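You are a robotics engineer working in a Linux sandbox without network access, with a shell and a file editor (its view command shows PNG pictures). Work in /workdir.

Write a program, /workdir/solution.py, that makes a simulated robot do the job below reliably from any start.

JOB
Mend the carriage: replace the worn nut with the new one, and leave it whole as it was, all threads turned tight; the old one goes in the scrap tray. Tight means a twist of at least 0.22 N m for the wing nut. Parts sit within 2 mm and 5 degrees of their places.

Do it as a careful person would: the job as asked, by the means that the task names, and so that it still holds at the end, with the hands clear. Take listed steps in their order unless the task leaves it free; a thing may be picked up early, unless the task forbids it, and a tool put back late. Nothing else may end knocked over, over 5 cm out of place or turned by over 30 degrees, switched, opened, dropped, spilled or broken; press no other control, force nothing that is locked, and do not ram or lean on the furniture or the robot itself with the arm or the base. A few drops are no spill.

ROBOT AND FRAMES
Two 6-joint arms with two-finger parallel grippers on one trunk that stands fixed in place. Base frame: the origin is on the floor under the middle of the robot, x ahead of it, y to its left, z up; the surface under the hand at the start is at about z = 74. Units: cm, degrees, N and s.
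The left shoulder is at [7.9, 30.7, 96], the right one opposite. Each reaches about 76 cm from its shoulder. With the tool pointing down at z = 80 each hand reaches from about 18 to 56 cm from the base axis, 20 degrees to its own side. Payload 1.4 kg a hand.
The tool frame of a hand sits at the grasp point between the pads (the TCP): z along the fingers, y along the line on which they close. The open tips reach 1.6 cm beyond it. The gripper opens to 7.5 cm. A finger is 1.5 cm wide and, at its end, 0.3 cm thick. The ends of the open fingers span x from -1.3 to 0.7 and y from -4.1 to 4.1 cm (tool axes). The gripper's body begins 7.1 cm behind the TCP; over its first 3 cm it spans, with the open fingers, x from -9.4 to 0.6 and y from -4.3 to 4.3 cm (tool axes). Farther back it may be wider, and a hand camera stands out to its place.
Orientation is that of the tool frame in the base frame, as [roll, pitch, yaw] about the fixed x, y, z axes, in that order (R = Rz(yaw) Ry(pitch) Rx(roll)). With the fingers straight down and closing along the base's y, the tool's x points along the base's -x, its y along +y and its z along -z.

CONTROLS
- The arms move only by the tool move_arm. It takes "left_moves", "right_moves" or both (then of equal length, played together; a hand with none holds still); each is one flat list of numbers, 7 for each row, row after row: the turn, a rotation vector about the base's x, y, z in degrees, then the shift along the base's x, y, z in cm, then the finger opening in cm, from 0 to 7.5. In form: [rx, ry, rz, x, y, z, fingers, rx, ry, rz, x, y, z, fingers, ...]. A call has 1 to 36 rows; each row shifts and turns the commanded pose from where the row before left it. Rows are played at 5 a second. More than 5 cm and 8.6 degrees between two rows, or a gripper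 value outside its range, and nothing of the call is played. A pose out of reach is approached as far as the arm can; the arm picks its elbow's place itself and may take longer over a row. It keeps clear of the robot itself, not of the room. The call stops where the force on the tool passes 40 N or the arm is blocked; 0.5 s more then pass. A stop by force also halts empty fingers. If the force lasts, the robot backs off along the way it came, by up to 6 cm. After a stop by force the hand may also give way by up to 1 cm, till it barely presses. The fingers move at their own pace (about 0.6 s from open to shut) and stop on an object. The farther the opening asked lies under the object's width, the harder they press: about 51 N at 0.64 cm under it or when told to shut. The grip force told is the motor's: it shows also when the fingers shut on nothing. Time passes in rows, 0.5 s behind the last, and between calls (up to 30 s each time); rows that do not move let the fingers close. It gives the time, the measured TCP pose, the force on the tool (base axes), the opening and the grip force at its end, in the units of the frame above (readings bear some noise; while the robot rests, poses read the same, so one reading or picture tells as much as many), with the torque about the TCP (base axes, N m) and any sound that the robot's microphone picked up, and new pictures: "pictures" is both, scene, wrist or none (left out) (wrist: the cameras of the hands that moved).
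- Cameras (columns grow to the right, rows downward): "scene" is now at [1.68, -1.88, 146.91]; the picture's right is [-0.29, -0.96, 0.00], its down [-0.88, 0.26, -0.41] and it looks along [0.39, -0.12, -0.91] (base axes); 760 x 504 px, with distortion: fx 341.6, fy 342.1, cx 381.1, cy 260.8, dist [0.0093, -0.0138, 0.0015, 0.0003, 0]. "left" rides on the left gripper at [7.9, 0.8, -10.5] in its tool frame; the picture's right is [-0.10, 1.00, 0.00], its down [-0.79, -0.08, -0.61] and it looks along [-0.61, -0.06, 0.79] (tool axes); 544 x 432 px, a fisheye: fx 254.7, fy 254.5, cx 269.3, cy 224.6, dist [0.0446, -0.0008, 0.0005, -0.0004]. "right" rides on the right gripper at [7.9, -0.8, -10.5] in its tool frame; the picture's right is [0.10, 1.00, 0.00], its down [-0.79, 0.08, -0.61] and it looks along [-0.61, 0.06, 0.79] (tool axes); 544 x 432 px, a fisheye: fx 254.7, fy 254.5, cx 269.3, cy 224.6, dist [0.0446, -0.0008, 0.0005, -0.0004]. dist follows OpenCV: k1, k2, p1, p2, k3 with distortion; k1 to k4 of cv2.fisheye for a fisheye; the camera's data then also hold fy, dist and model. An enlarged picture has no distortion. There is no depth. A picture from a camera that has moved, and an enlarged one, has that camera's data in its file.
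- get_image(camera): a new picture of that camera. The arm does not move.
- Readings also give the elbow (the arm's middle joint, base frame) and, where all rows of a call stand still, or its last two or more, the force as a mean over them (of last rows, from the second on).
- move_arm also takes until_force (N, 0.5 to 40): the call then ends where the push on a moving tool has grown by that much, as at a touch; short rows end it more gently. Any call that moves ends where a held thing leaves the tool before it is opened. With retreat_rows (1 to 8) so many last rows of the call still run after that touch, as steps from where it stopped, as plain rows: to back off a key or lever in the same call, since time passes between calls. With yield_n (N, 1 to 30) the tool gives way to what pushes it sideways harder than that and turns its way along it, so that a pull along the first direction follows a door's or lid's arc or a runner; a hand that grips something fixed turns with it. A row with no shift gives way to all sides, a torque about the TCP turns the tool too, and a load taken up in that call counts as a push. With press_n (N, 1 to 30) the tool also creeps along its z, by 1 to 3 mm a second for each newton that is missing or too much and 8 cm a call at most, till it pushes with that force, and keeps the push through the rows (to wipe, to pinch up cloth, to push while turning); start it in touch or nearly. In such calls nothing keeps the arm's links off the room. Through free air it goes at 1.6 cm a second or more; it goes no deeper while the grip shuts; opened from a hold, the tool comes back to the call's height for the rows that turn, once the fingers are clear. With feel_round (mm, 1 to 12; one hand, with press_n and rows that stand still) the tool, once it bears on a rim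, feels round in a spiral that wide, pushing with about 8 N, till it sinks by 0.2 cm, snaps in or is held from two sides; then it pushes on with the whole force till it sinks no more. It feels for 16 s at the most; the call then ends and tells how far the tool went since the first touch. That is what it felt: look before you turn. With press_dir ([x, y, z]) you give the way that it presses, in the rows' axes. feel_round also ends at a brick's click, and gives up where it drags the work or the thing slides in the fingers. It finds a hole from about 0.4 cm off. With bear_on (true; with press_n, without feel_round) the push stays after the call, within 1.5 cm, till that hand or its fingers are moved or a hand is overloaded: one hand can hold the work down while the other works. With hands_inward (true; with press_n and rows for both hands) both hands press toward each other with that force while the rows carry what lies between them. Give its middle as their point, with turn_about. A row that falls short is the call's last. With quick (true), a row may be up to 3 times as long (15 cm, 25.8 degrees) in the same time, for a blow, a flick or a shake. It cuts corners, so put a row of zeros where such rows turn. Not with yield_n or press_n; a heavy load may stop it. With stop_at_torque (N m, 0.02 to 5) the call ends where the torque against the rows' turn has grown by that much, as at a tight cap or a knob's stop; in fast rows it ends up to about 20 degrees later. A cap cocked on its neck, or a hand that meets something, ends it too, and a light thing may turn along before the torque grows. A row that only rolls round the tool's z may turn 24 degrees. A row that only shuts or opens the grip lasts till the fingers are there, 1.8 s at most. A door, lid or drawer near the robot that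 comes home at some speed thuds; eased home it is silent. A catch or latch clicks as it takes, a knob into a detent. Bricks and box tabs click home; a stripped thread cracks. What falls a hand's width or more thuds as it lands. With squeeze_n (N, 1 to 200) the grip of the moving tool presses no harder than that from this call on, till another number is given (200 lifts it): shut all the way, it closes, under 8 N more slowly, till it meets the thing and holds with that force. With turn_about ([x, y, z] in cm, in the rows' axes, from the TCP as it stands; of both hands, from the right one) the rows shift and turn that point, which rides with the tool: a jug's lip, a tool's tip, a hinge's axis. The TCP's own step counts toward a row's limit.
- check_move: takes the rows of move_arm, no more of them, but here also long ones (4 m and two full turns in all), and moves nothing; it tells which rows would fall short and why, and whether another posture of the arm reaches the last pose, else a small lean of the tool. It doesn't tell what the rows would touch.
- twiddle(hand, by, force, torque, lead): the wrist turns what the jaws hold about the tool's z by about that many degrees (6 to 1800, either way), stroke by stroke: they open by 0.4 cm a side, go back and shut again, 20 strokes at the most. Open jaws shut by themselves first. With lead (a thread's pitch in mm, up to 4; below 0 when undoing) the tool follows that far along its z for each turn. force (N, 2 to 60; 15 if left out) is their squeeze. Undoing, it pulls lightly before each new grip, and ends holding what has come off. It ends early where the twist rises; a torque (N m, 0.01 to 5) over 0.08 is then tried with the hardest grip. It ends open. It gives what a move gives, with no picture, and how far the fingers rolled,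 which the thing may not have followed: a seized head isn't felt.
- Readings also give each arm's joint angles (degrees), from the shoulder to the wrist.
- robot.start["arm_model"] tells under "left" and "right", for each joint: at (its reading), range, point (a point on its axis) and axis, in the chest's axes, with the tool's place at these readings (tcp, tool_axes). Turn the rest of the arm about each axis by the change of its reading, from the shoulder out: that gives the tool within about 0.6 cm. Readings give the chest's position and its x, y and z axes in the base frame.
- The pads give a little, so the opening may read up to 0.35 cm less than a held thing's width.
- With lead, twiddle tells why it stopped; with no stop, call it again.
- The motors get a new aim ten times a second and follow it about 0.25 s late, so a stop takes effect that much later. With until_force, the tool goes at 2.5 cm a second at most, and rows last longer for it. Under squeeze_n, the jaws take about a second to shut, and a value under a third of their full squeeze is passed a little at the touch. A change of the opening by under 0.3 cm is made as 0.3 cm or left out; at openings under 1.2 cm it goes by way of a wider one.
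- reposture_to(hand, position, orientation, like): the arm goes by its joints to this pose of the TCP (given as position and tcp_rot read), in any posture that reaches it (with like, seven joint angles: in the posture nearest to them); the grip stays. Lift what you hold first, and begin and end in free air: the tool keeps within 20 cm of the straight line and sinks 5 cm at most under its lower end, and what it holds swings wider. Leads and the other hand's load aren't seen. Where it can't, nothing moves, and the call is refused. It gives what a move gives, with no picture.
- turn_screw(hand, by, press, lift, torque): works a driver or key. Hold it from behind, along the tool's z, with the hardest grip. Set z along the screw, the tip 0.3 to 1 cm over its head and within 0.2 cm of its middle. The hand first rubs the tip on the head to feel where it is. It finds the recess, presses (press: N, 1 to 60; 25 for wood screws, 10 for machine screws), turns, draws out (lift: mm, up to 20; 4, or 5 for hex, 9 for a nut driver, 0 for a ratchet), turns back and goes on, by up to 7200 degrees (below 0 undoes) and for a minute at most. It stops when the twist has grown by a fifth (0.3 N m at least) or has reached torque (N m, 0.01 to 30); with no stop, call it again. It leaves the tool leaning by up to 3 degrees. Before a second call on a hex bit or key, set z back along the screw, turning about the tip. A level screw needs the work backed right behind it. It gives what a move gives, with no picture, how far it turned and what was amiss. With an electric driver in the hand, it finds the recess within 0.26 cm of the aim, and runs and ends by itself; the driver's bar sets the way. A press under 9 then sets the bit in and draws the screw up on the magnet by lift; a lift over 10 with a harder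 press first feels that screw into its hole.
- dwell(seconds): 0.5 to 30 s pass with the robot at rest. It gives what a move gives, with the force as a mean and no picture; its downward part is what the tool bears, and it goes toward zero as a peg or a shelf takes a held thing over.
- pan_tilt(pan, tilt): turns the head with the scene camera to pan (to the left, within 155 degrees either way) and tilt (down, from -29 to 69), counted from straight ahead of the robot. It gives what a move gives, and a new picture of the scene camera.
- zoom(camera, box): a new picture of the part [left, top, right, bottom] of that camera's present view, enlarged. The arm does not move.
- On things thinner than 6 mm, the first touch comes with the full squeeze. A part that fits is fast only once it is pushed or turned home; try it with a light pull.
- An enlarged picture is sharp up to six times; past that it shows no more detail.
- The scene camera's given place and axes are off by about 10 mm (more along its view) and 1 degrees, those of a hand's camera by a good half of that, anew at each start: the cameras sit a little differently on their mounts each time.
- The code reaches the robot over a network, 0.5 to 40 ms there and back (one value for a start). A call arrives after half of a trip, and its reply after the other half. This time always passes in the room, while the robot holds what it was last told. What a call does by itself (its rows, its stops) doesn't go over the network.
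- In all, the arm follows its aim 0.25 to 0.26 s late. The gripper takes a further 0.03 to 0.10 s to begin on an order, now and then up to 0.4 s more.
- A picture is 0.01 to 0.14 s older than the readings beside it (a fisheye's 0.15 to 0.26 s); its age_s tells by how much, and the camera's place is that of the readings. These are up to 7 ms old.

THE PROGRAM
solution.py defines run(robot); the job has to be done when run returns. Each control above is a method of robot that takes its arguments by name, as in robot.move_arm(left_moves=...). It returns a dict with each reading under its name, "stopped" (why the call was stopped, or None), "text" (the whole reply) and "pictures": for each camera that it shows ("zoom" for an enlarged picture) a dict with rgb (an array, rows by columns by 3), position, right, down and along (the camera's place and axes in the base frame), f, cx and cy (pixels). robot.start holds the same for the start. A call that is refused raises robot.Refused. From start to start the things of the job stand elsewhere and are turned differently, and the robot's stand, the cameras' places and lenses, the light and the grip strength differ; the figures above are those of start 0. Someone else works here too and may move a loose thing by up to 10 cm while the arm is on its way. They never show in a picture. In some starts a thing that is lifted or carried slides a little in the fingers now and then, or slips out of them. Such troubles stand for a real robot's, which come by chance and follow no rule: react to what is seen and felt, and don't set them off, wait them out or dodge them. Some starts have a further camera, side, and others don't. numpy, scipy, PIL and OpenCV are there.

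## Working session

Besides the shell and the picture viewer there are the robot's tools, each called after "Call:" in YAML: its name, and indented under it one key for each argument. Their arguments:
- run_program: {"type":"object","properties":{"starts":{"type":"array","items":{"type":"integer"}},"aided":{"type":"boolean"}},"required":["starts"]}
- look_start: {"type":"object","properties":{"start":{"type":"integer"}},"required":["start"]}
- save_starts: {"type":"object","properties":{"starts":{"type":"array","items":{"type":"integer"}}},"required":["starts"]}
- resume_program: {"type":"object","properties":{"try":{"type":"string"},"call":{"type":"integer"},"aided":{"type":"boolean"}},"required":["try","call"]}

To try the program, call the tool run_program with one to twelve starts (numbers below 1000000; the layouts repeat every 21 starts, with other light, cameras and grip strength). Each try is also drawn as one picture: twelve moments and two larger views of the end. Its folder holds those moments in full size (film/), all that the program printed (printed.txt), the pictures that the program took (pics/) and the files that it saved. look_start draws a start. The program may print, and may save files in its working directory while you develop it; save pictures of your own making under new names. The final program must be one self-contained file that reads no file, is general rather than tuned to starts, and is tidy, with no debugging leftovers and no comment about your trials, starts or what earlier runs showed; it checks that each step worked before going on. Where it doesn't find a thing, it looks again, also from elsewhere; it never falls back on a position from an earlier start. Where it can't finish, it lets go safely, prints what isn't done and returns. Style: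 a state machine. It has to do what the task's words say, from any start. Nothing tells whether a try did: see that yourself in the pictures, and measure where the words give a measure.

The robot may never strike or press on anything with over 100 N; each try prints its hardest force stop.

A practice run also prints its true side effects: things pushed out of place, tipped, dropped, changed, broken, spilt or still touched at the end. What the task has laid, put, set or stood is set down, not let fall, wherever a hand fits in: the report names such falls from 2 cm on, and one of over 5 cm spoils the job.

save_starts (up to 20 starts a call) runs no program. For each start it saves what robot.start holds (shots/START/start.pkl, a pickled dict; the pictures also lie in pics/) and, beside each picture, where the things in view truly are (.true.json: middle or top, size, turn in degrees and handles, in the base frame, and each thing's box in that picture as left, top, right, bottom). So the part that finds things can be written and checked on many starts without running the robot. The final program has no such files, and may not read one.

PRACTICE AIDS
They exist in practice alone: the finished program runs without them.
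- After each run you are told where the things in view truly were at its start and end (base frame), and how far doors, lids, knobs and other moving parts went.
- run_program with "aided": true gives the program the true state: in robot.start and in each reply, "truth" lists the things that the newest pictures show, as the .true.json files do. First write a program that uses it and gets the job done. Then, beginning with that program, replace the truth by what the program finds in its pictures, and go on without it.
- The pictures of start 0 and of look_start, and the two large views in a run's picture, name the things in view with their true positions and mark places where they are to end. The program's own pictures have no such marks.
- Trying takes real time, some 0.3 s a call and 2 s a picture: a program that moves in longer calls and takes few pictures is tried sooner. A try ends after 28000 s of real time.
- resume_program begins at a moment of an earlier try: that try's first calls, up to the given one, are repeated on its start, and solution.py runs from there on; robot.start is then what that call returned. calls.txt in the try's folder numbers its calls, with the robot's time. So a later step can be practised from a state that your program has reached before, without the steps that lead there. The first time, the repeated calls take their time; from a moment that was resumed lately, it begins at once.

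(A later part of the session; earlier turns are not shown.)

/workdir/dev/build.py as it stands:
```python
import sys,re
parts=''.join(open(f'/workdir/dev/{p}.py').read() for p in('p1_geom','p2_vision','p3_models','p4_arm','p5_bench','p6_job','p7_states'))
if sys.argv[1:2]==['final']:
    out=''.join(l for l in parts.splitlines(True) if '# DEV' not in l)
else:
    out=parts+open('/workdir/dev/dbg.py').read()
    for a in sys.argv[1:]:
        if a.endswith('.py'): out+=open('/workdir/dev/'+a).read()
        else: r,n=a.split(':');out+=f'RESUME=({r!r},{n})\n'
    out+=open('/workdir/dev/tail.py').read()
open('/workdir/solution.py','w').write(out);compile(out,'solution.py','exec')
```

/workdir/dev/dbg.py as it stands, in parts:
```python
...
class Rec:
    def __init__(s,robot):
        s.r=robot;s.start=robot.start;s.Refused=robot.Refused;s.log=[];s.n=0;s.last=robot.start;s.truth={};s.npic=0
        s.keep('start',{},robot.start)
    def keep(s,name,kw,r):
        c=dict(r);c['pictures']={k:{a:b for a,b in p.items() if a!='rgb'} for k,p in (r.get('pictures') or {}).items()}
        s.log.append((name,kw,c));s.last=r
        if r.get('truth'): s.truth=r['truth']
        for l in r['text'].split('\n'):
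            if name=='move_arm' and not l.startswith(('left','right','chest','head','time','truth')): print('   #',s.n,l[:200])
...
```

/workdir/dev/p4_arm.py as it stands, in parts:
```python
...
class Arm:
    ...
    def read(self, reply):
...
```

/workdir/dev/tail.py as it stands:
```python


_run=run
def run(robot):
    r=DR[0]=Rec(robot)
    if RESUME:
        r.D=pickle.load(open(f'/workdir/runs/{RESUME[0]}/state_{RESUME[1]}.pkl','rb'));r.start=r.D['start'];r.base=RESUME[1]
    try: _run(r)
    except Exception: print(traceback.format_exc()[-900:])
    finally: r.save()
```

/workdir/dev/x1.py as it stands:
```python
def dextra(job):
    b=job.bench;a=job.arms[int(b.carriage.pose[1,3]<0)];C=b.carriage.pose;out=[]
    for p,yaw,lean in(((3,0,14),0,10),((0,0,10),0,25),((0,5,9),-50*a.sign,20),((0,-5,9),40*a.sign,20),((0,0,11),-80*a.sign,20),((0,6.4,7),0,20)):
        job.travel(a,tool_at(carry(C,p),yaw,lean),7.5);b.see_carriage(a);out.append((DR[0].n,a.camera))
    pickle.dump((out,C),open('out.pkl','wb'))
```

```bash
cd /workdir/dev && cat p3_models.py p4_arm.py
```

```text
# ---------------------------------------------------------------- shapes

def finger_edges(width):
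    """The fingers' outer edges and ends as the hand's camera sees them."""
    edges = []
    for s in (-1, 1):
        for sections in (((1.35, .33), (-.6, .668)), ((-1.2, .792), (-3.5, 1.735))):
            ends = [(.62 - .006 * z, s * (width / 2 + thick), z) for z, thick in sections]
            edges.append(line(*ends[::-s], DARK, 10))
        y = s * (width / 2 + .19)
        edges.append(line((.61, y + .04, 1.6), (.61, y - .04, 1.6), DARK, 3))
    return np.vstack(edges)


FINGER = [(1.6, -.4, .3), (-.85, -2.8, .7), (-3.5, -7, 1.8), (-4.5, -9.4, 4)]  # z, back edge's x, thickness


def hand_solids(width, grow=.2):
    fingers = [hull([(x, s * (width / 2 + y), z) for z, back, thick in FINGER[i:i + 2]
                     for x in (.65, back) for y in (0, thick)], grow) for s in (-1, 1) for i in range(3)]
    return fingers + [hull(list(product((-9.4, .8), (-8, 8), (-4.5, -12))))]


def hand_points(width):
    """Points on the underside of the hand and its camera; the first four are the fingertips."""
    fingers = [(x, s * (width / 2 + thick), z) for z, back, thick in FINGER for x in (.6, back) for s in (-1, 1)]
    body = product((.6, -4.4, -9.6), (-3, 0, 3), [-5.5])
    camera = product((2, 5, 7.5, 9.5), (-1.5, 1.5), [-10.8])
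    return np.array([*fingers, *body, *camera])


@dataclass
class Shape:
    """A kind of thing, in a frame on its underside with y along its length."""
    edges: callable          # eye -> edge samples
    solids: list             # prisms that cover it
    size: tuple              # half width, half length, height
    tint: float              # its blueness is below this, the table's being 1
    area: float              # of its patch of colour from above
    grip_width: float = 0.
    grip_height: float = 0.  # of the fingertips
    grip_yaw: float = None   # None for a round thing


def block(a, b, r, z0, z1, centre=(0, 0)):
    return prism(rounded(a + .08, b + .08, r, centre=centre), z0, z1 - .06)


STUDS = (-6.4, 6.4)
PITCH = .125        # of the studs' thread
THREAD = .7         # height over the plate at which a wing nut comes off its thread
PLATE_SEAT, NUT_SEAT, WING_SEAT, STUD_TOP, TRAY_FLOOR = 4., 3.2, 4.8, 5.9, .4

BASE_RIM = rounded(4.99, 10.48, 0, .4)
SCREW_RIMS = np.vstack([circle(.5, (x, y), 12) for x in (-3.895, 3.895) for y in (-9.39, 9.39)])
BODY = [block(3.2, 3.2, .6, 1.2, 4), block(1.9, 8, 1, 1.2, 4)] + [block(.4, .4, .4, 4, STUD_TOP, (0, y)) for y in STUDS]
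PLATE_RIM = rounded(2.5, 8, .9)
HOLE_RIMS = np.vstack([circle(.5, (0, y), 12) for y in STUDS] + [circle(1.9)])
WING = [(.64, .4), (.82, .38), (1.3, .6), (1.795, 1.15), (1.905, 1.8), (1.742, 2.115), (1.55, 2.19), (1.098, 2.19),
        (.642, 1.17)]
WING_PARTS = [np.array([(x, s * r, z) for r, z in WING for x in (-.195, .195)]) for s in (-1, 1)]
WING_PARTS.append(lathe((.72, 0), (.853, .13), (.853, 1.075)))
WING_HULLS = [hull(part, -.02) for part in WING_PARTS]
FLANGE_RIM = np.array([(2.19 * np.sign(x), y, np.sign(x), 0) if abs(x) > 2.19 else (x, y, nx, ny)
                       for x, y, nx, ny in circle(2.485, count=60)])
BARREL = lathe((1.8, .8), (1.8, 3.88), (1.65, 4))
BARREL_HULL = [hull(BARREL, -.02)]
TRAY_CORNERS = slab(rounded(6, 6.5, 1), 0, 2.8)


def base_edges(eye):
    far = BASE_RIM[~facing(BASE_RIM, eye)]
    return unhidden(np.r_[rim(far, 1.16, NOT_BLUE), rim(SCREW_RIMS, 1.25, DARK)], eye, BODY)


def bare_carriage_edges(eye):
    return base_edges(eye)


def whole_carriage_edges(eye):
    nut, plate = block(1.8, 1.8, 1.8, 4, 7.2), block(2.5, 8, .9, 4, 4.8)
    edges = np.r_[base_edges(eye), rim(PLATE_RIM, PLATE_SEAT + .755, WARM), ring_edges(NUT_SEAT)]
    return unhidden(edges, eye, [nut, plate] + [block(.9, 1.9, .9, 4.8, 7, (0, y)) for y in STUDS])


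def plate_edges(eye):
    return rim(PLATE_RIM, .755, WARM)


def wing_nut_edges(eye):
    return unhidden(np.vstack([silhouette(part, eye, ANY, .12) for part in WING_PARTS]), eye, WING_HULLS)


def ring_edges(z):
    return np.r_[rim(circle(1.66), z + 4.01, RED), rim(circle(1.14), z + 4.01, -RED)]


def barrel_edges(eye):
    edges = silhouette(BARREL, eye, ANY, .25)
    return edges[edges[:, 2] > 1.2]


def worn_nut_edges(eye):
    sides = barrel_edges(eye)
    return np.r_[sides[sides[:, 2] < 3.8], ring_edges(0)]


def new_nut_edges(eye):
    top, bore = circle(1.8, count=40), circle(1.)
    return np.r_[barrel_edges(eye), unhidden(rim(FLANGE_RIM, .8, BRIGHT_RED), eye, BARREL_HULL),
                 rim(top[facing(top, eye)], 3.88, BRIGHT_RED), rim(bore[~facing(bore, eye)], 3.85, -BRIGHT_RED)]


def tray_edges(eye):
    return silhouette(TRAY_CORNERS, eye, WARM, .4)


NUT_SOLIDS = [block(2.2, 2.5, 2, 0, .8), block(1.8, 1.8, 1.8, .8, 4)]
TRAY_SOLIDS = [block(6, 6.5, 0, 0, TRAY_FLOOR)] + [block(.15, 6.5, 0, 0, 2.8, (x, 0)) for x in (-5.85, 5.85)] \
    + [block(6, .15, 0, 0, 2.8, (0, y)) for y in (-6.35, 6.35)]
WHOLE_CARRIAGE = Shape(whole_carriage_edges, BODY + [block(5, 10.5, 0, 0, 1.2)], (5, 10.5, 6), -.4, 85)
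BARE_CARRIAGE = Shape(bare_carriage_edges, WHOLE_CARRIAGE.solids, (5, 10.5, 6), -.4, 85)
PLATE = Shape(plate_edges, [block(2.5, 8, .9, 0, .8)], (2.5, 8, .8), -.4, 70, 5., .08, 90.)
WING_NUT = Shape(wing_nut_edges, [block(.85, .85, .85, 0, 1.1), block(.2, 1.9, .2, .4, 2.2)], (.85, 1.9, 2.2),
                 .65, 4, 3.8, .28, 0.)
WORN_NUT = Shape(worn_nut_edges, NUT_SOLIDS, (2.5, 2.5, 4), 0, 24, 3.6, 1.8)
NEW_NUT = Shape(new_nut_edges, NUT_SOLIDS, (2.5, 2.5, 4), -.4, 24, 3.6, 1.8)
TRAY = Shape(tray_edges, TRAY_SOLIDS, (6, 6.5, 2.8), -.4, 170)


# ---------------------------------------------------------------- one arm

class Setback(Exception):
    """A step did not work as it should."""


class Arm:
    """An arm, its camera, and a Kalman filter for how far the true hand is from the read one.

    The filter's state is: joint offsets, joint play, a twist of the base and a twist of the tool.
    """
    SPREAD = np.r_[1.5, 2, 2.5, 2.5, 2.5, 3, .25, .4, .5, .5, .5, .4, .3, .3, 4, 4, 4, 1, .6, .6, .6, .15, .1, .2]

    def __init__(self, robot, side):
        start = robot.start
        self.robot, self.side = robot, side
        self.sign = 1 if side == 'left' else -1
        self.chain = Chain(start['arm_model'][side], np.array(start['chest position']))
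        self.state = np.zeros(24)
        self.cov = np.diag(self.SPREAD ** 2)
        self.q = self.chain.home
        self.read(start)
        self.aim, self.opening = self.reading, min(self.width, 7.5)
        picture = start['pictures'][side]
        self.lens = View(picture)
        axes = rot(rotvec(np.c_[picture['right'], picture['down'], picture['along']]))
        self.mount = inv(self.reading) @ pose(picture['position'], axes)
        self.mount_doubt = spread(.7, .7, .7, .8, .8, .8)
        self.load, self.resting, self.sightings, self.calibrations = None, False, 0, 0

    def read(self, reply):
        key = self.side + '_'
        roll, pitch, yaw = reply[key + 'tcp_rot']
        self.reading = pose(reply[key + 'position']) @ turn(z=yaw) @ turn(y=pitch) @ turn(x=roll)
        q = self.chain.inverse(self.reading, np.array(reply[key + 'joint angles'])[Chain.MOVING])[0]
        kept = np.exp(-np.abs(q - self.q).max() / 60)
        fade = np.r_[np.ones(6), np.full(6, kept), np.ones(12)]
        self.state = self.state * fade
        self.cov = self.cov * np.outer(fade, fade) + np.diag((1 - fade ** 2) * self.SPREAD ** 2)
        self.q, self.width, self.torque = q, reply[key + 'grip_width'], np.array(reply[key + 'torque'])
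        self.hand = self.predict(self.state)
        self.reply = reply  # DEV

    def predict(self, x):
        return twist(x[12:18]) @ self.chain.forward(self.q + x[:6] + x[6:12])[0] @ twist(x[18:])

    @property
    def camera(self):
        return self.hand @ self.mount

    def learn(self, known, match, loose=False):
        """Take in a sighting of a thing at a known pose; of a loose thing, only its height and tilt count."""
        free = 100. if loose else 0.
        noise = inv(match.information + 1e-3 * np.eye(6)) + spread(.1, .1, .1, .01, .01, .01)
        noise += spread(loose * .5, loose * .5, free, free, free, loose * .08)

        def error(x):
            return untwist(inv(match.M) @ inv(self.predict(x) @ self.mount) @ known)

        x = self.state
        for _ in range(2):
            e = error(x)
            J = np.stack([error(x + 1e-2 * d) - e for d in np.eye(24)], 1) * 1e2
            gain = self.cov @ J.T @ inv(J @ self.cov @ J.T + noise)
            x = self.state - gain @ (e + J @ (self.state - x))
        self.state, self.cov = x, self.cov - gain @ J @ self.cov
        self.hand = self.predict(x)
        self.sightings += not loose

    def joints_for(self, H, near):
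        x = self.state
        return self.chain.inverse(inv(twist(x[12:18])) @ H @ inv(twist(x[18:])), near, x[:6] + x[6:12])

    def slack(self, H, near):
        """Joint readings for H, and the degrees that they keep from their limits; negative out of reach."""
        q, miss = self.joints_for(H, near)
        return q, -miss if miss > .02 else min((q - self.chain.low).min(), (self.chain.high - q).min())

    def send(self, rows, **options):
        moves = [float(v) for row in rows for v in row]
        reply = self.robot.move_arm(**{self.side + '_moves': moves}, pictures='none', **options)
        self.read(reply)
        for row in rows:
            self.aim = pose(self.aim[:3, 3] + row[3:6], rot(row[:3]) @ self.aim[:3, :3])
        self.opening, self.resting = rows[-1][6], False
        if reply['stopped']:
            self.aim = self.reading
            raise Setback(f"the {self.side} arm was stopped: {reply['stopped']}")

    def follow(self, poses, opening=None, step=4.8, swing=8.4, rest=1, **options):
        """Move through true poses."""
        opening = self.opening if opening is None else opening
        rows, q, at = [], self.q, self.aim
        for H in poses:
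            q = self.joints_for(H, q)[0]
            goal = self.chain.forward(q)[0]
            change = np.r_[rotvec(goal @ inv(at)), goal[:3, 3] - at[:3, 3]]
            count = int(max(norm(change[:3]) / swing, norm(change[3:]) / step)) + 1
            rows += [np.r_[change / count, opening]] * count
            at = goal
        rows += [np.r_[np.zeros(6), opening]] * rest
        for i in range(0, len(rows), 36):
            self.send(rows[i:i + 36], **options)

    def glide(self, goal, step=1.):
        self.follow(between(self.hand, goal, step), step=step + .5)

    def nudge(self, *changes):
        """Small turns and shifts from the commanded pose."""
        self.send([np.r_[change, self.opening] for change in changes])

    def grip(self, opening, **options):
        self.send([np.r_[np.zeros(6), opening]], **options)

    def miss(self, H):
        return np.r_[rotvec(H @ inv(self.hand)), H[:3, 3] - self.hand[:3, 3]]

    def settle(self, H, across=.1, up=.12, tries=4):
        """Work the joints' friction out of the hand's pose."""
        for _ in range(tries):
            miss = self.miss(H)
            if norm(miss[3:5]) < across and abs(miss[5]) < up and norm(miss[:3]) < 8 * across:
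                return
            self.nudge(np.clip(miss * [.6, .6, .6, .7, .7, 1], -1, 1))

    def zoom(self, points, margin=15):
        """An enlarged picture of the given true points."""
        uv = self.lens.project(carry(inv(self.camera), points))
        low, high = np.clip([uv.min(0) - margin, uv.max(0) + margin], 0, self.lens.size)
        half = np.clip((high - low).max() / 2, 50, 170)
        middle = np.clip((low + high) / 2, half, self.lens.size - half)
        box = [int(v) for v in np.r_[middle - half, middle + half]]
        return View(self.robot.zoom(camera=self.side, box=box)['pictures']['zoom'])

    def look(self):
        return View(self.robot.get_image(camera=self.side)['pictures'][self.side])

    def calibrate(self):
        """Find where the camera truly sits from its picture of the fingers."""
        edges = finger_edges(self.width)
        view, guess = self.zoom(carry(self.hand, edges[:, :3]), 35), inv(self.mount)
        for start in scan(view, [guess], lattice(.15, 1.5, 1.5, 2.4), lambda eye: edges, 4):
            match = fit(view, guess, lambda eye: edges, self.mount_doubt, (8, 5, 3, 3), start=start)
            if match.share > .7:
                self.mount, self.mount_doubt = inv(match.M), inv(inv(self.mount_doubt) + match.information)
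                self.calibrations += 1
```

```bash
cd /workdir/dev && cat p5_bench.py
```

```text
# ---------------------------------------------------------------- the things on the table

TABLE = 74.
TRUNK = 18.         # the robot's own body reaches this far forward
CELL = .25
GRID = np.stack(np.meshgrid(np.arange(TRUNK, 80, CELL), np.arange(-62, 56, CELL), indexing='ij'), -1)
UPRIGHT = spread(1.5, 1.5, 5, .5, .5, .5)
ANYHOW = spread(6, 6, 6, .5, .5, .5)
ON_STUD = spread(1.5, 1.5, 10, .02, .02, .3)


def on_grid(layer, points):
    index = np.round((points[..., :2] - GRID[0, 0]) / CELL).astype(int)
    return layer[tuple(np.moveaxis(np.clip(index, 0, np.array(layer.shape) - 1), -1, 0))]


def chart(view, camera, height):
    """Blueness and lightness of a level plane as the picture shows it, the table's being 1."""
    X = carry(inv(camera), np.dstack([GRID, np.full(GRID.shape[:2], TABLE + height)]))
    red, green, blue = np.moveaxis(view.colours(view.project(X)), -1, 0)
    seen = view.shows(X) & (red + green + blue > 30) & (norm(X, axis=-1) < 3 * (camera[2, 3] - TABLE))
    blueness = (blue - red) / (blue + red + 1)
    table = seen & (blueness > .12)
    if not table.any():
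        raise Setback('the table is not in view')
    return [np.where(seen, layer / np.median(layer[table]), np.nan) for layer in (blueness, green)]


def patches(mask, low, high):
    """Connected parts of a chart's mask whose area lies between low and high."""
    count, labels, stats, _ = cv2.connectedComponentsWithStats(mask.astype(np.uint8))
    return [labels == i for i in range(1, count) if low < stats[i, cv2.CC_STAT_AREA] * CELL ** 2 < high]


class Thing:
    """A thing rests at a pose, rides in a hand at an offset, or is lost."""

    def __init__(self, name, shape):
        self.name, self.shape = name, shape
        self.rest, self.holder, self.offset, self.lost = None, None, None, True

    @property
    def pose(self):
        return self.holder.hand @ self.offset if self.holder else self.rest

    def lay(self, M):
        if self.holder:
            self.holder.load = None
        self.rest, self.holder, self.lost = M, None, False

    def ride(self, arm):
        self.offset, self.holder, arm.load = inv(arm.hand) @ self.pose, arm, self

    def corners(self, margin=0.):
        a, b, height = self.shape.size
        return np.array(list(product((-a - margin, a + margin), (-b - margin, 0, b + margin), (0, height))))

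    def grasp(self, M, yaw, lean):
        """The tool's pose for a grip on this thing standing at M."""
        height = self.shape.grip_height + .5 * np.sin(np.radians(lean))
        return tool_at(carry(M, (0, 0, height)), yaw, lean) @ shift(-.1, 0, -1.6)

    @property
    def opening(self):
        return self.shape.grip_width + 1.6


class Bench:
    """What the hands' cameras have shown of the table and the things on it."""

    def __init__(self):
        self.carriage, self.tray = Thing('carriage', WHOLE_CARRIAGE), Thing('scrap tray', TRAY)
        self.plate = Thing('keeper plate', PLATE)
        self.worn, self.new = Thing('worn nut', WORN_NUT), Thing('new nut', NEW_NUT)
        self.wings = [Thing('wing nut', WING_NUT) for _ in STUDS]
        self.things = [self.carriage, self.tray, self.plate, self.worn, self.new, *self.wings]
        self.free = np.zeros(GRID.shape[:2], bool)
        self.white = self.free.copy()
        self.leaflet = np.zeros(self.free.shape)

    def seat(self, thing):
        """Where a part belongs on the carriage."""
        if thing in self.wings:
            return self.carriage.pose @ shift(0, STUDS[self.wings.index(thing)], WING_SEAT)
        return self.carriage.pose @ shift(z=PLATE_SEAT if thing is self.plate else NUT_SEAT)

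    def height(self, thing):
        return thing.pose[2, 3] - self.seat(thing)[2, 3]

    def is_over_seat(self, thing, within=1.):
        return not thing.lost and norm((thing.pose - self.seat(thing))[:2, 3]) < within

    def others(self, thing):
        return [other for other in self.things if other is not thing and not other.lost]

    def heights(self, points, margin, but=None):
        """How high the things reach under these points."""
        top = np.where(points[..., 0] < TRUNK, 25, on_grid(self.leaflet, points)) + TABLE
        for thing in self.others(but):
            if not thing.holder:
                X = carry(inv(flat(thing.pose, 0)), points)
                for S in thing.shape.solids:
                    inside = (X @ S[:-2, :3].T + S[:-2, 3]).max(-1) < margin
                    top = np.maximum(top, inside * (thing.pose[2, 3] - S[-2, 3]))
        return top

    def map(self, arm, view):
        """Note the bare table, and the leaflet as a slope that rises from its front edge."""
        blueness, lightness = chart(view, arm.camera, 0)
        self.free |= blueness > .75
        self.white |= (np.abs(blueness) < .5) & (lightness > 1.4) & (GRID[..., 0] > 30)
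        outline = np.zeros(self.free.shape, np.uint8)
        for patch in patches(self.white & ~self.free, 25, np.inf):
            cv2.fillConvexPoly(outline, cv2.convexHull(cv2.findNonZero(patch.astype(np.uint8))), 1)
        outline = cv2.dilate(outline & ~self.free, cv2.getStructuringElement(cv2.MORPH_ELLIPSE, (15, 15)))
        self.leaflet = outline * np.minimum(2 + 2.75 * CELL * np.cumsum(outline, axis=0), 27)

    def sight(self, arm, thing, guesses, offsets, doubt, view=None):
        """Fit the thing's edges near one of the guessed poses, moved by one of the offsets."""
        step = max(np.diff(np.unique(offsets)).max(initial=0), .05)
        if view is None:
            reach = np.abs(offsets).max()
            view = arm.zoom(np.vstack([carry(M, thing.corners(reach)) for M in guesses]), 10)
        to_camera = inv(arm.camera)
        blockers = placed(hand_solids(arm.width), inv(arm.mount))
        for other in self.others(thing):
            blockers += placed(other.shape.solids, to_camera @ other.pose)
        gap = float(np.clip(.7 * step * view.f[0] / norm((to_camera @ guesses[0])[:3, 3]), 2, 8))
        starts = scan(view, [to_camera @ M for M in guesses], offsets @ to_camera[:3, :3].T,
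                      thing.shape.edges, gap, blockers, keep=2)
        reaches = (round(3 * gap) + 2, round(1.5 * gap) + 2, 4, 3, 3)
        matches = [fit(view, M, thing.shape.edges, doubt, reaches, blockers) for M in starts]
        best = max(matches, key=lambda match: match.count * match.share, default=None)
        dsight(self, arm, thing, guesses, offsets, doubt, view, best)  # DEV
        return best if best and best.share > .66 and best.count >= 30 else None

    def see_carriage(self, arm, view=None):
        """Correct the arm's filter by the carriage, if enough of it is in view."""
        C = self.carriage.pose
        X = carry(inv(arm.camera) @ C, self.carriage.corners())
        if arm.lens.shows(X).sum() >= 4 and norm(X, axis=1).min() < 40:
            match = self.sight(arm, self.carriage, [C], lattice(.2, .8, .8), UPRIGHT, view)
            if match and norm((arm.camera @ match.M - C)[:3, 3]) < 1.5:
                arm.learn(C, match)
                return True
        return False

    def accept_standing(self, arm, thing, match, z):
        """Take a match for the thing standing upright at height z, if it is one."""
        if not match or tilt(arm.camera @ match.M) > 6 or abs((arm.camera @ match.M)[2, 3] - z) > 1.2:
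            return False
        arm.learn(flat(arm.camera @ match.M, z), match, loose=True)
        thing.lay(flat(arm.camera @ match.M, z))
        return True

    def see_standing(self, arm, thing, turns=(-8, 0, 8), reach=1.):
        guesses = [thing.pose @ turn(z=angle) for angle in turns]
        match = self.sight(arm, thing, guesses, lattice(.1, reach, reach), UPRIGHT)
        return self.accept_standing(arm, thing, match, thing.pose[2, 3])

    def see_near_seat(self, arm, thing, rise):
        """Measure a part that lies on the carriage, up to rise over its seat."""
        low = flat(thing.pose, self.seat(thing)[2, 3] + rise / 2)
        match = self.sight(arm, thing, [low @ turn(z=angle) for angle in (-5, 0, 5)],
                           lattice(.1, .3, .3, rise / 2), UPRIGHT)
        if match:
            thing.lay(arm.camera @ match.M)
        return bool(match)

    def see_on_stud(self, arm, wing):
        """Measure a wing nut's angle and height on its stud."""
        seat = self.seat(wing)
        view = arm.zoom(carry(seat, lattice(4, 4, 4)), 25)
        self.see_carriage(arm, view)
        guesses = [seat @ shift(z=.4) @ turn(z=angle) for angle in range(0, 180, 6)]
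        match = self.sight(arm, wing, guesses, lattice(.08, 0, 0, .56), ON_STUD, view)
        if match:
            wing.lay(arm.camera @ match.M)
        return bool(match)

    def see_held(self, arm):
        """Measure how the load sits in the fingers."""
        thing = arm.load
        grip = arm.hand @ shift(z=1.2)
        guesses = [grip @ turn(y=angle) @ inv(grip) @ thing.pose for angle in range(-12, 13, 4)]
        offsets = lattice(.1, .7, 0, .7) @ arm.hand[:3, :3].T
        match = self.sight(arm, thing, guesses, offsets, ANYHOW)
        if match:
            thing.offset = arm.mount @ match.M
        return bool(match)

    def candidates(self, arm, thing, view):
        """Places of the patches of colour that may be this thing."""
        shape = thing.shape
        mask = chart(view, arm.camera, WING_SEAT if thing is self.carriage else shape.size[2] / 2)[0] < shape.tint
        places = [np.r_[GRID[patch].mean(0), TABLE] for patch in patches(mask, shape.area / 4, shape.area * 2.5)]
        if thing is not self.carriage:
            places = [p for p in places if self.heights(p, .3, thing) < TABLE + 1]
        last = arm.hand if thing.pose is None else thing.pose
        return sorted(places, key=lambda p: norm(p - last[:3, 3]))[:4]

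    def spot(self, arm, thing, view):
        """Search a wide picture for a loose thing on the table."""
        step, reach = (.4, 3.2) if thing.shape.area > 50 else (.15, 1.5)
        for place in self.candidates(arm, thing, view):
            guesses = [pose(place) @ turn(z=angle) for angle in range(0, 180, 10)]
            match = self.sight(arm, thing, guesses, lattice(step, reach, reach), UPRIGHT)
            if self.accept_standing(arm, thing, match, TABLE):
                return True
        return False

    def spot_carriage(self, arm, view):
        """Search a wide picture for the carriage while the camera's pose is still rough."""
        eye = arm.camera[:3, 3]
        for place in self.candidates(arm, self.carriage, view):
            guesses = [pose(eye + scale * (place - eye)) @ turn(z=angle)
                       for scale in (1, .9, 1.1) for angle in range(-90, 90, 6)]
            match = self.sight(arm, self.carriage, guesses, lattice(.6, 4.2, 4.2), spread(4, 4, 5, 3, 3, 3))
            if match and match.count > 80 and tilt(arm.camera @ match.M) < 12:
                if self.carriage.lost:
                    self.carriage.lay(flat(arm.camera @ match.M, TABLE))
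                    for part in (self.plate, self.worn, *self.wings):
                        part.lay(self.seat(part))
                flip = round(heading(inv(self.carriage.pose) @ arm.camera @ match.M) / 180) * 180
                arm.learn(self.carriage.pose @ turn(z=flip), match)
                return True
        return False
```

```bash
cd /workdir/dev && cat p6_job.py p7_states.py lib.py
```

```text
# ---------------------------------------------------------------- choosing and making moves

YAWS = np.arange(-135, 136, 7.5)
LEANS = (12, 18, 24, 30, 36, 42, 48)
HOVER = 3.5
NO_WAY = 100.
FULL_SQUEEZE = 200
LOOKOUTS = [  # x, y (to the arm's own side), z, yaw, lean, opening
    (37, 12, 96, -10, 18, 7.5), (36, 28, 96, -10, 22, 2.5), (31, 24, 95, -20, 0, 5), (35, 0, 95, -30, 10, 6.5),
    (42, 20, 94, 20, 25, 3.5), (34, 38, 94, 15, 10, 7), (44, 6, 94, -40, 25, 4.5), (27, 10, 94, -50, 0, 3)]


@dataclass
class Plan:
    cost: float
    arm: Arm
    lean: float
    yaw: float      # of the tool as it takes the thing
    goal: np.ndarray


class Handler:
    """Finds, picks, carries and puts things with either arm."""

    def __init__(self, robot):
        self.arms = [Arm(robot, side) for side in ('left', 'right')]
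        self.bench = Bench()

    def travel(self, arm, goal, opening=None):
        """Go to a pose low over the things, with the other arm out of the way."""
        for other in self.arms:
            if other is not arm:
                self.withdraw(other)
        self.skim(arm, goal, opening)

    def withdraw(self, arm):
        if not arm.resting:
            self.skim(arm, tool_at((30, arm.sign * 40, TABLE + 22)))
            arm.resting = True

    def skim(self, arm, goal, opening=None):
        points = hand_points(max(arm.width, opening or 0))
        room, step = 3., 3.5
        if arm.load:
            points = np.r_[points, carry(arm.load.offset, lattice(2, *arm.load.shape.size[:2]))]
            room, step = 1.4, 2.
        routes, length = [], norm(arm.miss(goal)[3:5]) + 1
        for detour in (0, 5, 10) if length > 20 else (0,):
            path = np.array([arm.hand] + between(arm.hand, goal, step * length / (length + detour)))
            path[:, 0, 3] -= detour * np.sin(np.linspace(0, np.pi, len(path)))
            X = np.array([carry(H, points) for H in path])
            lift = np.maximum((self.bench.heights(X, 2.) + room - X[..., 2]).max(1), 0)
            path[:, 2, 3] = np.maximum(path[:, 2, 3], maximum_filter1d((path[:, 2, 3] + lift) * (lift > 0), 3))
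            routes.append((lift.max() + 2 * lift.mean() + .2 * detour, detour, path))
        path = min(routes)[2]
        arm.follow([path[0], *path, path[-1], goal], opening, step=step + .5)

    def costs(self, arm, thing, M, lean, hover=HOVER):
        """How awkward a grip on the thing at M is, for each of the tool's yaws."""
        costs = np.full(len(YAWS), NO_WAY)
        offset = M[:2, 3] - arm.chain.points[0, :2]
        if norm(offset) > 75:
            return costs
        ahead = np.degrees(np.arctan2(offset[1], offset[0]))
        poses = [thing.grasp(M, yaw, lean) for yaw in YAWS]
        X = np.array([carry(H, hand_points(thing.opening)) for H in poses])
        room = X[..., 2] - self.bench.heights(X, .8, thing)
        room = np.minimum(room[:, :4].min(1) + 2.5, room[:, 4:].min(1))
        first = np.argmin(np.abs(YAWS - ahead))
        for indices in (range(first, len(YAWS)), range(first, -1, -1)):
            q = arm.chain.home
            for i in indices:
                q, slack = arm.slack(poses[i], q)
                if slack > 2:
                    slack = min(slack, arm.slack(shift(z=hover) @ poses[i], q)[1] + 1.5)
                if slack < -8:
                    break
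                if slack > 2 and room[i] > 1.2:
                    costs[i] = lean / 12 + abs(YAWS[i] - ahead) / 120 + 4 / slack + max(0, 2.4 - room[i])
        return costs

    def best_put(self, costs, M, yaw, goal, any_heading):
        """Cost and pose for putting down at goal what stands at M and is gripped at this yaw."""
        needed = wrap(heading(goal) - heading(M), 180)
        turns = YAWS - yaw if any_heading else needed + np.array([-180, 0, 180])
        total = np.interp(yaw + turns, YAWS, costs, NO_WAY, NO_WAY) + np.abs(turns) / 180
        return total.min(), pose(goal[:3, 3]) @ turn(z=heading(M) + turns[total.argmin()])

    def plan(self, thing, goal, any_heading):
        """The best way for one arm to take a thing to goal, or None."""
        M, plans = thing.pose, []
        yaws = YAWS
        if thing.shape.grip_yaw is not None:
            yaws = wrap(heading(M) + thing.shape.grip_yaw, 180) + np.array([-180, 0, 180])
        for lean, arm in product(LEANS, self.arms):
            if plans and min(plan.cost for plan in plans) < lean / 6 + .5:
                break
            takes = np.interp(yaws, YAWS, self.costs(arm, thing, M, lean), NO_WAY, NO_WAY)
            if takes.min() < 10:
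                puts = self.costs(arm, thing, goal, lean)
                for yaw, take in zip(yaws, takes):
                    put, end = self.best_put(puts, M, yaw, goal, any_heading)
                    if max(take, put) < 10:
                        plans.append(Plan(take + put, arm, lean, yaw, end))
        return min(plans, key=lambda plan: plan.cost, default=None)

    def spots(self, thing, near):
        """Bare places on the table, with room for the fingers, nearest first."""
        bench = self.bench
        a, b = thing.shape.size[:2] if thing is bench.plate else (2.5, 2.5)
        R = flat(bench.carriage.pose, 0)[:3, :3]
        places = lattice(1.5, 12, 33) + (38, 0, TABLE)
        places = places[on_grid(bench.free, places[:, None] + lattice(1, a + 1, b + 1) @ R.T).all(1)]
        around = lattice(1.5, a + 2.5, b + 1.5) @ R.T
        places = places[(bench.heights(places[:, None] + around, 1.2, thing) < TABLE + .1).all(1)]
        spots = []
        for place in sorted(places, key=lambda p: norm(p[:2] - near[:2])):
            if len(spots) < 10 and all(norm(place - spot[:3, 3]) > 4 for spot in spots):
                spots.append(pose(place, R))
        return spots

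    def look_out(self, arm, x, y, z, yaw, lean, opening):
        self.travel(arm, tool_at((x, arm.sign * y, z), arm.sign * yaw, lean), opening)
        return arm.look()

    def find(self, thing):
        """Look for a lost thing: first round its last place, then all over the table."""
        views = [(arm, lookout) for lookout in LOOKOUTS[:1] for arm in self.arms]
        views += [(arm, lookout) for arm in self.arms for lookout in LOOKOUTS[1:]]
        if thing.pose is not None:
            x, y = thing.pose[:2, 3]
            arm = self.arms[int(y < 0)]
            x, y = np.clip(x, 32, 52), arm.sign * y
            views = [(arm, (x - 2, y + dy, TABLE + 18, yaw, x - 28, 7.5)) for dy, yaw in ((0, 0), (5, -35), (-5, 25))] + views
        for arm, lookout in views:
            view = self.look_out(arm, *lookout)
            self.bench.see_carriage(arm)
            if self.bench.spot(arm, thing, view):
                return
        raise Setback(f'the {thing.name} was not found')

    def close_on(self, arm, thing, width, squeeze=FULL_SQUEEZE):
        arm.grip(0, squeeze_n=squeeze)
        if abs(arm.width - width + .1) > .35:
            arm.grip(0)
        if abs(arm.width - width + .1) > .35:
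            raise Setback(f'the grip on the {thing.name} missed')

    def check_load(self, arm):
        thing = arm.load
        if arm.width < thing.shape.grip_width - .8:
            thing.lay(thing.pose)
            thing.lost = True
            raise Setback(f'the {thing.name} slipped out of the fingers')

    def pick(self, thing, plan):
        arm, bench = plan.arm, self.bench
        start = thing.pose

        def grasp():
            turned = 0 if thing.shape.grip_yaw is None else heading(inv(start) @ thing.pose)
            return thing.grasp(thing.pose, plan.yaw + turned, plan.lean)

        def look():
            bench.see_carriage(arm)
            on_carriage = bench.is_over_seat(thing)
            if not (bench.see_near_seat(arm, thing, 1.) if on_carriage else bench.see_standing(arm, thing)):
                thing.lost = not on_carriage
                raise Setback(f'the {thing.name} is not where it was')

        self.travel(arm, shift(z=HOVER) @ grasp(), thing.opening)
        look()
        arm.glide(shift(z=.4) @ grasp())
        look()
        arm.settle(grasp(), tries=6)
        self.close_on(arm, thing, thing.shape.grip_width)
        thing.ride(arm)
        self.lift_clear(arm)

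    def lift_clear(self, arm):
        """Raise the load straight off whatever passes through it."""
        thing, bench = arm.load, self.bench
        rise = 1.4
        if bench.is_over_seat(thing):
            rise = self.entry(thing) + .8 - bench.height(thing)
        arm.nudge(*[(0, 0, 0, 0, 0, .4)] * max(1, int(rise / .4 + 1)), np.zeros(6))
        self.check_load(arm)
        bench.see_held(arm)

    def entry(self, thing):
        """The height over its seat at which a part first meets the carriage."""
        if thing in self.bench.wings:
            return STUD_TOP - WING_SEAT
        return NUT_SEAT + NEW_NUT.size[2] - PLATE_SEAT if thing is self.bench.plate else PLATE_SEAT - NUT_SEAT

    def bring(self, arm, goal, over):
        self.travel(arm, shift(z=over) @ goal @ inv(arm.load.offset))
        self.check_load(arm)
        self.bench.see_carriage(arm)

    def release(self, arm, M):
        thing = arm.load
        arm.grip(thing.opening)
        thing.lay(M)
        arm.nudge(*[(0, 0, 0, 0, 0, HOVER / 4)] * 4, np.zeros(6))
        self.bench.see_carriage(arm)

    def set_down(self, arm, goal):
        """Stand the load on a level surface."""
        thing = arm.load
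        self.bench.see_held(arm)
        H = goal @ inv(thing.offset)
        arm.glide(shift(z=.3) @ H, .6)
        self.sink(arm, shift(z=-.15) @ H, .7)
        self.release(arm, flat(thing.pose, goal[2, 3]))
        if not self.bench.see_standing(arm, thing):
            thing.lost = True

    def sink(self, arm, H, press):
        """Lower the hand to H in small steps, until it lags by press; True if it got there."""
        lead = arm.aim[2, 3] - arm.reading[2, 3]
        for _ in range(40):
            miss = arm.miss(H)
            if miss[5] > -.06:
                return True
            if lead - (arm.aim[2, 3] - arm.reading[2, 3]) > press:
                break
            arm.nudge(np.r_[np.clip(.5 * miss[:5], -.15, .15), -np.clip(-miss[5], .15, .3)])
        return False

    def set_aside(self, arm):
        """Stand the load on the nearest bare place."""
        thing = arm.load
        lean = np.degrees(np.arccos(-(inv(thing.offset))[2, 2]))
        for spot in self.spots(thing, thing.pose[:3, 3]):
            cost, goal = self.best_put(self.costs(arm, thing, spot, lean), thing.pose, yaw_of(arm.hand), spot,
                                       thing is not self.bench.plate)
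            if cost < 10:
                self.bring(arm, goal, 1.4)
                return self.set_down(arm, goal)
        raise Setback(f'there is no room for the {thing.name}')

    def park(self, thing, near):
        """Move a thing to a bare place near this point."""
        for spot in self.spots(thing, near):
            plan = self.plan(thing, spot, thing is not self.bench.plate)
            if plan:
                self.pick(thing, plan)
                self.bring(plan.arm, plan.goal, 1.4)
                return self.set_down(plan.arm, plan.goal)
        raise Setback(f'the {thing.name} cannot be reached')

    def fetch(self, thing, goal, any_heading):
        """Pick a thing up so that it can be put at goal, by way of the table's middle if need be."""
        for _ in range(2):
            if thing.lost:
                self.find(thing)
            plan = self.plan(thing, goal, any_heading)
            dplan(thing, plan)  # DEV
            if plan and plan.lean <= 36:
                self.pick(thing, plan)
                return plan
            self.park(thing, np.array([40., 0]))
        raise Setback(f'the {thing.name} cannot be brought to its place')


# ---------------------------------------------------------------- the job

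HUB_WIDTH = 1.7
STROKE_SQUEEZE = 30


@dataclass
class Window:
    """An arm, a lean and the range of yaws in which it can turn a wing nut."""
    arm: Arm
    lean: float
    low: float
    high: float

    def first_grip(self, angle, way):
        """The yaw that leaves the longest stroke; in a narrow window the hub is gripped too."""
        period = 180 if self.high - self.low >= 180 else 90
        end = self.low if way > 0 else self.high
        return end + way * ((way * (angle - end) + 4) % period - 4)


class Job(Handler):
    """Each state does one step and names the next one."""

    def survey(self):
        bench = self.bench
        for arm in self.arms:
            for count, lookout in enumerate(LOOKOUTS):
                if count >= 3 and arm.calibrations >= 2 and arm.sightings >= 2:
                    break
                view = self.look_out(arm, *lookout)
                arm.calibrate()
                if arm.sightings and bench.see_carriage(arm) or bench.spot_carriage(arm, view):
                    bench.map(arm, view)
                    for thing in (bench.new, bench.tray):
                        if thing.lost:
                            bench.spot(arm, thing, view)
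            if not (arm.calibrations and arm.sightings):
                raise Setback('the carriage was not found')
        for thing in (bench.new, bench.tray):
            if thing.lost:
                self.find(thing)
        return 'take_off_wing_nuts'

    def window(self, wing):
        options = []
        for arm, lean in product(self.arms, (18, 24, 30)):
            costs = self.costs(arm, wing, self.bench.seat(wing), lean, hover=1.8)
            for i, j in product(range(len(YAWS)), repeat=2):
                if 90 < YAWS[j] - YAWS[i] <= 180 and costs[i:j + 1].max() < 10:
                    score = (YAWS[j] - YAWS[i]) / 30 + 2 * (YAWS[j] - YAWS[i] == 180) - costs[i:j + 1].mean()
                    options.append((score, Window(arm, lean, YAWS[i], YAWS[j])))
        if not options:
            raise Setback('a wing nut is out of reach')
        return max(options, key=lambda option: option[0])[1]

    def reach_for_wing_nut(self, wing, window):
        """Bring the open fingers down round a wing nut."""
        arm, yaw = window.arm, (window.low + window.high) / 2
        self.travel(arm, shift(z=HOVER) @ wing.grasp(wing.pose, yaw, window.lean), wing.opening)
        self.bench.see_carriage(arm)
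        self.check_on_stud(arm, wing)
        arm.glide(wing.grasp(wing.pose, yaw, window.lean))

    def check_on_stud(self, arm, wing):
        if not self.bench.see_on_stud(arm, wing):
            raise Setback('a wing nut is not seen on its stud')

    def round_stud(self, wing, window, yaws, rise=0.):
        M = shift(z=self.bench.height(wing) + rise) @ self.bench.seat(wing)
        return [wing.grasp(M, yaw, window.lean) for yaw in yaws]

    def regrip(self, wing, window, way, squeeze):
        """Swing the open fingers back and grip the wing nut; gives the yaw, and whether it is held by its tips."""
        arm = window.arm
        for _ in range(3):
            yaw, now = window.first_grip(heading(wing.pose), way), yaw_of(arm.hand)
            if abs(yaw - now) > 6:
                yaws = np.linspace(now, yaw, int(abs(yaw - now) / 14) + 2)[1:]
                arm.follow(self.round_stud(wing, window, yaws), swing=17, quick=True)
            self.check_on_stud(arm, wing)
            if abs(wrap(heading(wing.pose) - yaw, 90)) < 6:
                break
        yaw += wrap(heading(wing.pose) - yaw, 90)
        arm.settle(self.round_stud(wing, window, [yaw])[0], .15, .2, 3)
        by_tips = abs(wrap(heading(wing.pose) - yaw, 180)) < 45
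        self.close_on(arm, wing, wing.shape.grip_width if by_tips else HUB_WIDTH, squeeze)
        dstroke(self, arm, wing, yaw, by_tips)  # DEV
        return yaw, by_tips

    def screw(self, wing, window, start, end, rise=0., rest=0):
        yaws = np.linspace(start, end, int(abs(end - start) / 7.6) + 2)[1:]
        window.arm.follow(self.round_stud(wing, window, yaws, rise), rest=rest)
        wing.lay(spin(wing.pose, end - start))

    def unscrew(self, wing):
        """Turn a wing nut off its stud, stroke by stroke; it ends in the hand."""
        bench, window = self.bench, self.window(wing)
        arm = window.arm
        dwindow(window)  # DEV
        self.reach_for_wing_nut(wing, window)
        for _ in range(45):
            tight = bench.height(wing) < .1
            yaw, by_tips = self.regrip(wing, window, 1, FULL_SQUEEZE if tight else STROKE_SQUEEZE)
            self.screw(wing, window, yaw, window.high, .05)
            if by_tips and bench.height(wing) > THREAD - .06:
                wing.ride(arm)
                arm.nudge(*[(0, 0, 0, 0, 0, .3)] * 4, np.zeros(6))
                bench.see_carriage(arm)
                if bench.see_held(arm) and bench.height(wing) > THREAD + .3:
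                    arm.grip(0, squeeze_n=FULL_SQUEEZE)
                    return self.lift_clear(arm) or arm
                wing.lay(flat(wing.pose, bench.seat(wing)[2, 3] + THREAD))
                arm.nudge(*[(0, 0, 0, 0, 0, -.3)] * 4)
            arm.grip(wing.opening)
        raise Setback('a wing nut does not come off')

    def take_off_wing_nuts(self):
        for wing in self.bench.wings:
            if self.bench.is_over_seat(wing):
                self.set_aside(self.unscrew(wing))
        return 'take_off_plate'

    def take_off_plate(self):
        bench = self.bench
        bench.carriage.shape = BARE_CARRIAGE
        if bench.is_over_seat(bench.plate):
            self.park(bench.plate, bench.plate.pose[:3, 3])
        return 'done'


MOST_SETBACKS = 0


def run(robot):
    job, state = Job(robot), 'survey'
    job, state = dresume(job, state)  # DEV
    while state != 'done':
        dstate(job, state)  # DEV
        state = getattr(job, state)()
    dextra(job)  # DEV
import json,os,glob
for _f in ('p1_geom','p2_vision','p3_models','p4_arm','p5_bench','p6_job','p7_states','dbg'):
    exec(open(os.path.dirname(os.path.abspath(__file__))+'/'+_f+'.py').read())
def load(f):
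    d=json.load(open(f.replace('.png','.json')));d['rgb']=np.array(Image.open(f).convert('RGB'))
    v=View(d);v.T=pose(d['position'],rot(rotvec(np.c_[d['right'],d['down'],d['along']])));return v
def plane(v,M,A,u,w,eu,ew,k=100,grid=.5):
    us=np.arange(eu[0],eu[1],1/k);ws=np.arange(ew[1],ew[0],-1/k)
    X=np.array(A)+us[None,:,None]*np.array(u)+ws[:,None,None]*np.array(w)
    im=np.clip(v.colours(v.project(carry(M,X))),0,255).astype(np.uint8)
    if grid:
        for i,x in enumerate(us):
            if abs(wrap(x,grid))<.5/k: im[::4,i]=(0,255,0) if abs(x)>1e-3 else (255,255,0)
        for i,x in enumerate(ws):
            if abs(wrap(x,grid))<.5/k: im[i,::4]=(0,255,0) if abs(x)>1e-3 else (255,255,0)
    return im
def overlay(m,k=1):
    v,P,good=m.debug;im=cv2.resize(v.rgb.astype(np.uint8),None,fx=k,fy=k,interpolation=cv2.INTER_CUBIC)
    for u,g in zip(v.project(carry(m.M,P)),good): cv2.circle(im,tuple(((u+.5)*k-.5).round().astype(int)),1,(0,255,0) if g else (255,0,255),-1)
    return im
def sheet(ims,cols,name='/workdir/pics/m.png'):
    h=max(i.shape[0] for i in ims);w=max(i.shape[1] for i in ims);W=np.zeros((h*((len(ims)+cols-1)//cols),w*cols,3),np.uint8)
    for k,i in enumerate(ims): W[k//cols*h:k//cols*h+i.shape[0],k%cols*w:k%cols*w+i.shape[1]]=i
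    Image.fromarray(W).save(name)
def getlog(run):
    d=glob.glob('/workdir/runs/'+run)[0]
    log=pickle.load(open(d+'/log.pkl','rb'))
    fs=sorted(f for f in glob.glob(d+'/pics/*.png') if not os.path.basename(f).startswith('000'))
    for k,p in log[0][2]['pictures'].items():
        f=f'{d}/pics/000_{k}.png'
        if os.path.exists(f): p['file']=f
    for n,kw,r in log[1:]:
        for k,p in sorted(r['pictures'].items()):
            f=fs.pop(0);assert f.endswith(k+'.png'),(f,k);p['file']=f
    return log
def pic(p): return dict(p,rgb=np.array(Image.open(p['file']).convert('RGB')))
class Fake:
    def __init__(s,log): s.start=dict(log[0][2],pictures={k:pic(p) for k,p in log[0][2]['pictures'].items()})
```

```bash
cd /workdir/dev && sed -i 's/s.truth={};s.npic=0/s.truth={};s.npic=0;s.base=0/' dbg.py && python3 build.py x1.py && ls /workdir/runs | tail -5
```

```text
014_start9
015_start0
015_start1
015_start15
015_start4
```

Call:
run_program:
  starts: [0,4]
  aided: true

```text
start 0: the program ran to its end; ended at 28 s after 31 calls; force stops 0; side effects: none; picture: runs/016_start0/film.png
truly, at the start (base frame, cm): new nut middle [62.6, -0.2, 76.0], turned -75.0 degrees; keeper plate middle [48.5, -8.0, 78.4], turned -90.0 degrees; wing nut middle [48.5, -1.6, 79.9], turned -90.0 degrees; wing nut middle [48.5, -14.4, 79.9], turned -90.0 degrees; worn nut middle [48.5, -8.0, 79.2], turned -90.0 degrees; scrap tray top [51.0, -44.0, 74.4], turned -93.0 degrees; scrap tray middle [51.0, -44.0, 75.4], turned -93.0 degrees
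truly, at the end (base frame, cm): new nut middle [62.6, -0.2, 76.0], turned -75.0 degrees; keeper plate middle [48.5, -8.0, 78.4], turned -90.0 degrees; wing nut middle [48.5, -1.6, 79.9], turned -90.0 degrees; wing nut middle [48.5, -14.4, 79.9], turned -90.0 degrees; worn nut middle [48.5, -8.0, 79.2], turned -90.0 degrees; scrap tray top [51.0, -44.0, 74.4], turned -93.0 degrees; scrap tray middle [51.0, -44.0, 75.4], turned -93.0 degrees
STATE survey call 0 t 0.0 cpu 1
  [5] l carriage 173 0.91 [47.41 -6.17 71.44] h-0.9 t2.7  []
  [6] l new nut 110 1.00 [13.74  8.16  0.05] h15.3 t2.1  [([62.6, -0.2, 76.0], -75.0, 0)]
  [7] l scrap tray 91 0.90 [  2.72 -36.35  -0.31] h-3.6 t2.2  [([51.0, -44.0, 75.4], -93.0, 0)]
  [15] l carriage 18 1.00 off [-0.24 -0.04  0.02  0.02 -0.8   0.02]
  [16] l carriage 19 1.00 off [-0.06  0.72 -9.99  1.66 -1.85 -0.16]
  [17] l carriage 28 0.24 off [  0.81  -0.49   2.31  -0.87 -36.68  -3.52]
  [18] carriage: nothing
  [23] r carriage 153 0.93 off [ 0.63 -2.27 -2.96  2.32 -1.84  0.67]
  [27] r carriage 183 0.99 off [ 0.22  0.42  0.03  0.75 -0.04 -0.09]
  [31] r carriage 75 1.00 off [-0.38  0.43  0.21 -0.35 -0.1  -0.08]
Traceback (most recent call last):
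  File "solution.py", line 1363, in run
    try: _run(r)
         ~~~~^^^
  File "solution.py", line 1291, in run
    dstate(job, state)  # DEV
    ~~~~~~^^^^^^^^^^^^
  File "solution.py", line 1336, in dstate
    r=DR[0];print('STATE',state,'call',r.n+getattr(r,'base',0),'t',r.last['time_s'],'cpu',round(time.process_time()))
                                                                   ~~~~~~^^^^^^^^^^
KeyError: 'time_s'

start 4: the program ran to its end; ended at 30 s after 31 calls; force stops 0; side effects: none; picture: runs/016_start4/film.png
truly, at the start (base frame, cm): new nut middle [34.4, 23.9, 76.0], turned -9.0 degrees; keeper plate middle [48.5, 12.0, 78.4], turned -90.0 degrees; wing nut middle [48.5, 18.4, 79.9], turned -90.0 degrees; wing nut middle [48.5, 5.6, 79.9], turned -90.0 degrees; worn nut middle [48.5, 12.0, 79.2], turned -90.0 degrees; scrap tray top [51.0, -24.0, 74.4], turned -93.0 degrees; scrap tray middle [51.0, -24.0, 75.4], turned -93.0 degrees
truly, at the end (base frame, cm): new nut middle [34.4, 23.9, 76.0], turned -9.0 degrees; keeper plate middle [48.5, 12.0, 78.4], turned -90.0 degrees; wing nut middle [48.5, 18.4, 79.9], turned -90.0 degrees; wing nut middle [48.5, 5.6, 79.9], turned -90.0 degrees; worn nut middle [48.5, 12.0, 79.2], turned -90.0 degrees; scrap tray top [51.0, -24.0, 74.4], turned -93.0 degrees; scrap tray middle [51.0, -24.0, 75.4], turned -93.0 degrees; leaflet middle [70.8, 26.0, 87.3], turned -89.0 degrees
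STATE survey call 0 t 0.0 cpu 0
  [5] l carriage 178 0.87 [47.95 12.05 73.46] h-2.0 t1.1  []
  [6] l new nut 101 0.94 [-14.08  11.95   0.2 ] h77.9 t1.0  [([34.4, 23.9, 76.0], -9.0, 0)]
  [7] l scrap tray 102 0.94 [  2.93 -36.52  -0.25] h176.6 t1.2  [([51.0, -24.0, 75.4], -93.0, 0)]
  [11] l carriage 186 1.00 off [-0.01 -0.35  0.2  -0.23  0.27  0.05]
  [15] l carriage 103 1.00 off [-0.39  0.23 -0.17 -0.22 -0.12  0.02]
  [20] r carriage 166 0.88 off [ 1.9  -0.29  3.25 -0.2   0.79  0.32]
  [24] r carriage 161 0.83 off [ 0.75 -0.9   0.55 -0.23  0.37  0.05]
  [28] r carriage 0 0.00 off [-0.    0.   -9.96  3.5   2.17 -3.15]
  [29] r carriage 30 0.14 off [ -1.9   -2.29 -24.71 -12.01  15.7   -4.06]
  [30] carriage: nothing
  [31] carriage: nothing
Traceback (most recent call last):
  File "solution.py", line 1363, in run
    try: _run(r)
         ~~~~^^^
  File "solution.py", line 1291, in run
    dstate(job, state)  # DEV
    ~~~~~~^^^^^^^^^^^^
  File "solution.py", line 1336, in dstate
    r=DR[0];print('STATE',state,'call',r.n+getattr(r,'base',0),'t',r.last['time_s'],'cpu',round(time.process_time()))
                                                                   ~~~~~~^^^^^^^^^^
KeyError: 'time_s'
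```

```bash
cd /workdir/dev && python3 - <<'E'
s=open('dbg.py').read()
s=s.replace("s.log.append((name,kw,c));s.last=r","s.log.append((name,kw,c));s.t=r.get('time_s',getattr(s,'__dict__').get('t',0))").replace("r.last['time_s']","r.t")
open('dbg.py','w').write(s)
E
python3 build.py x1.py
```

```text
(no output)
```

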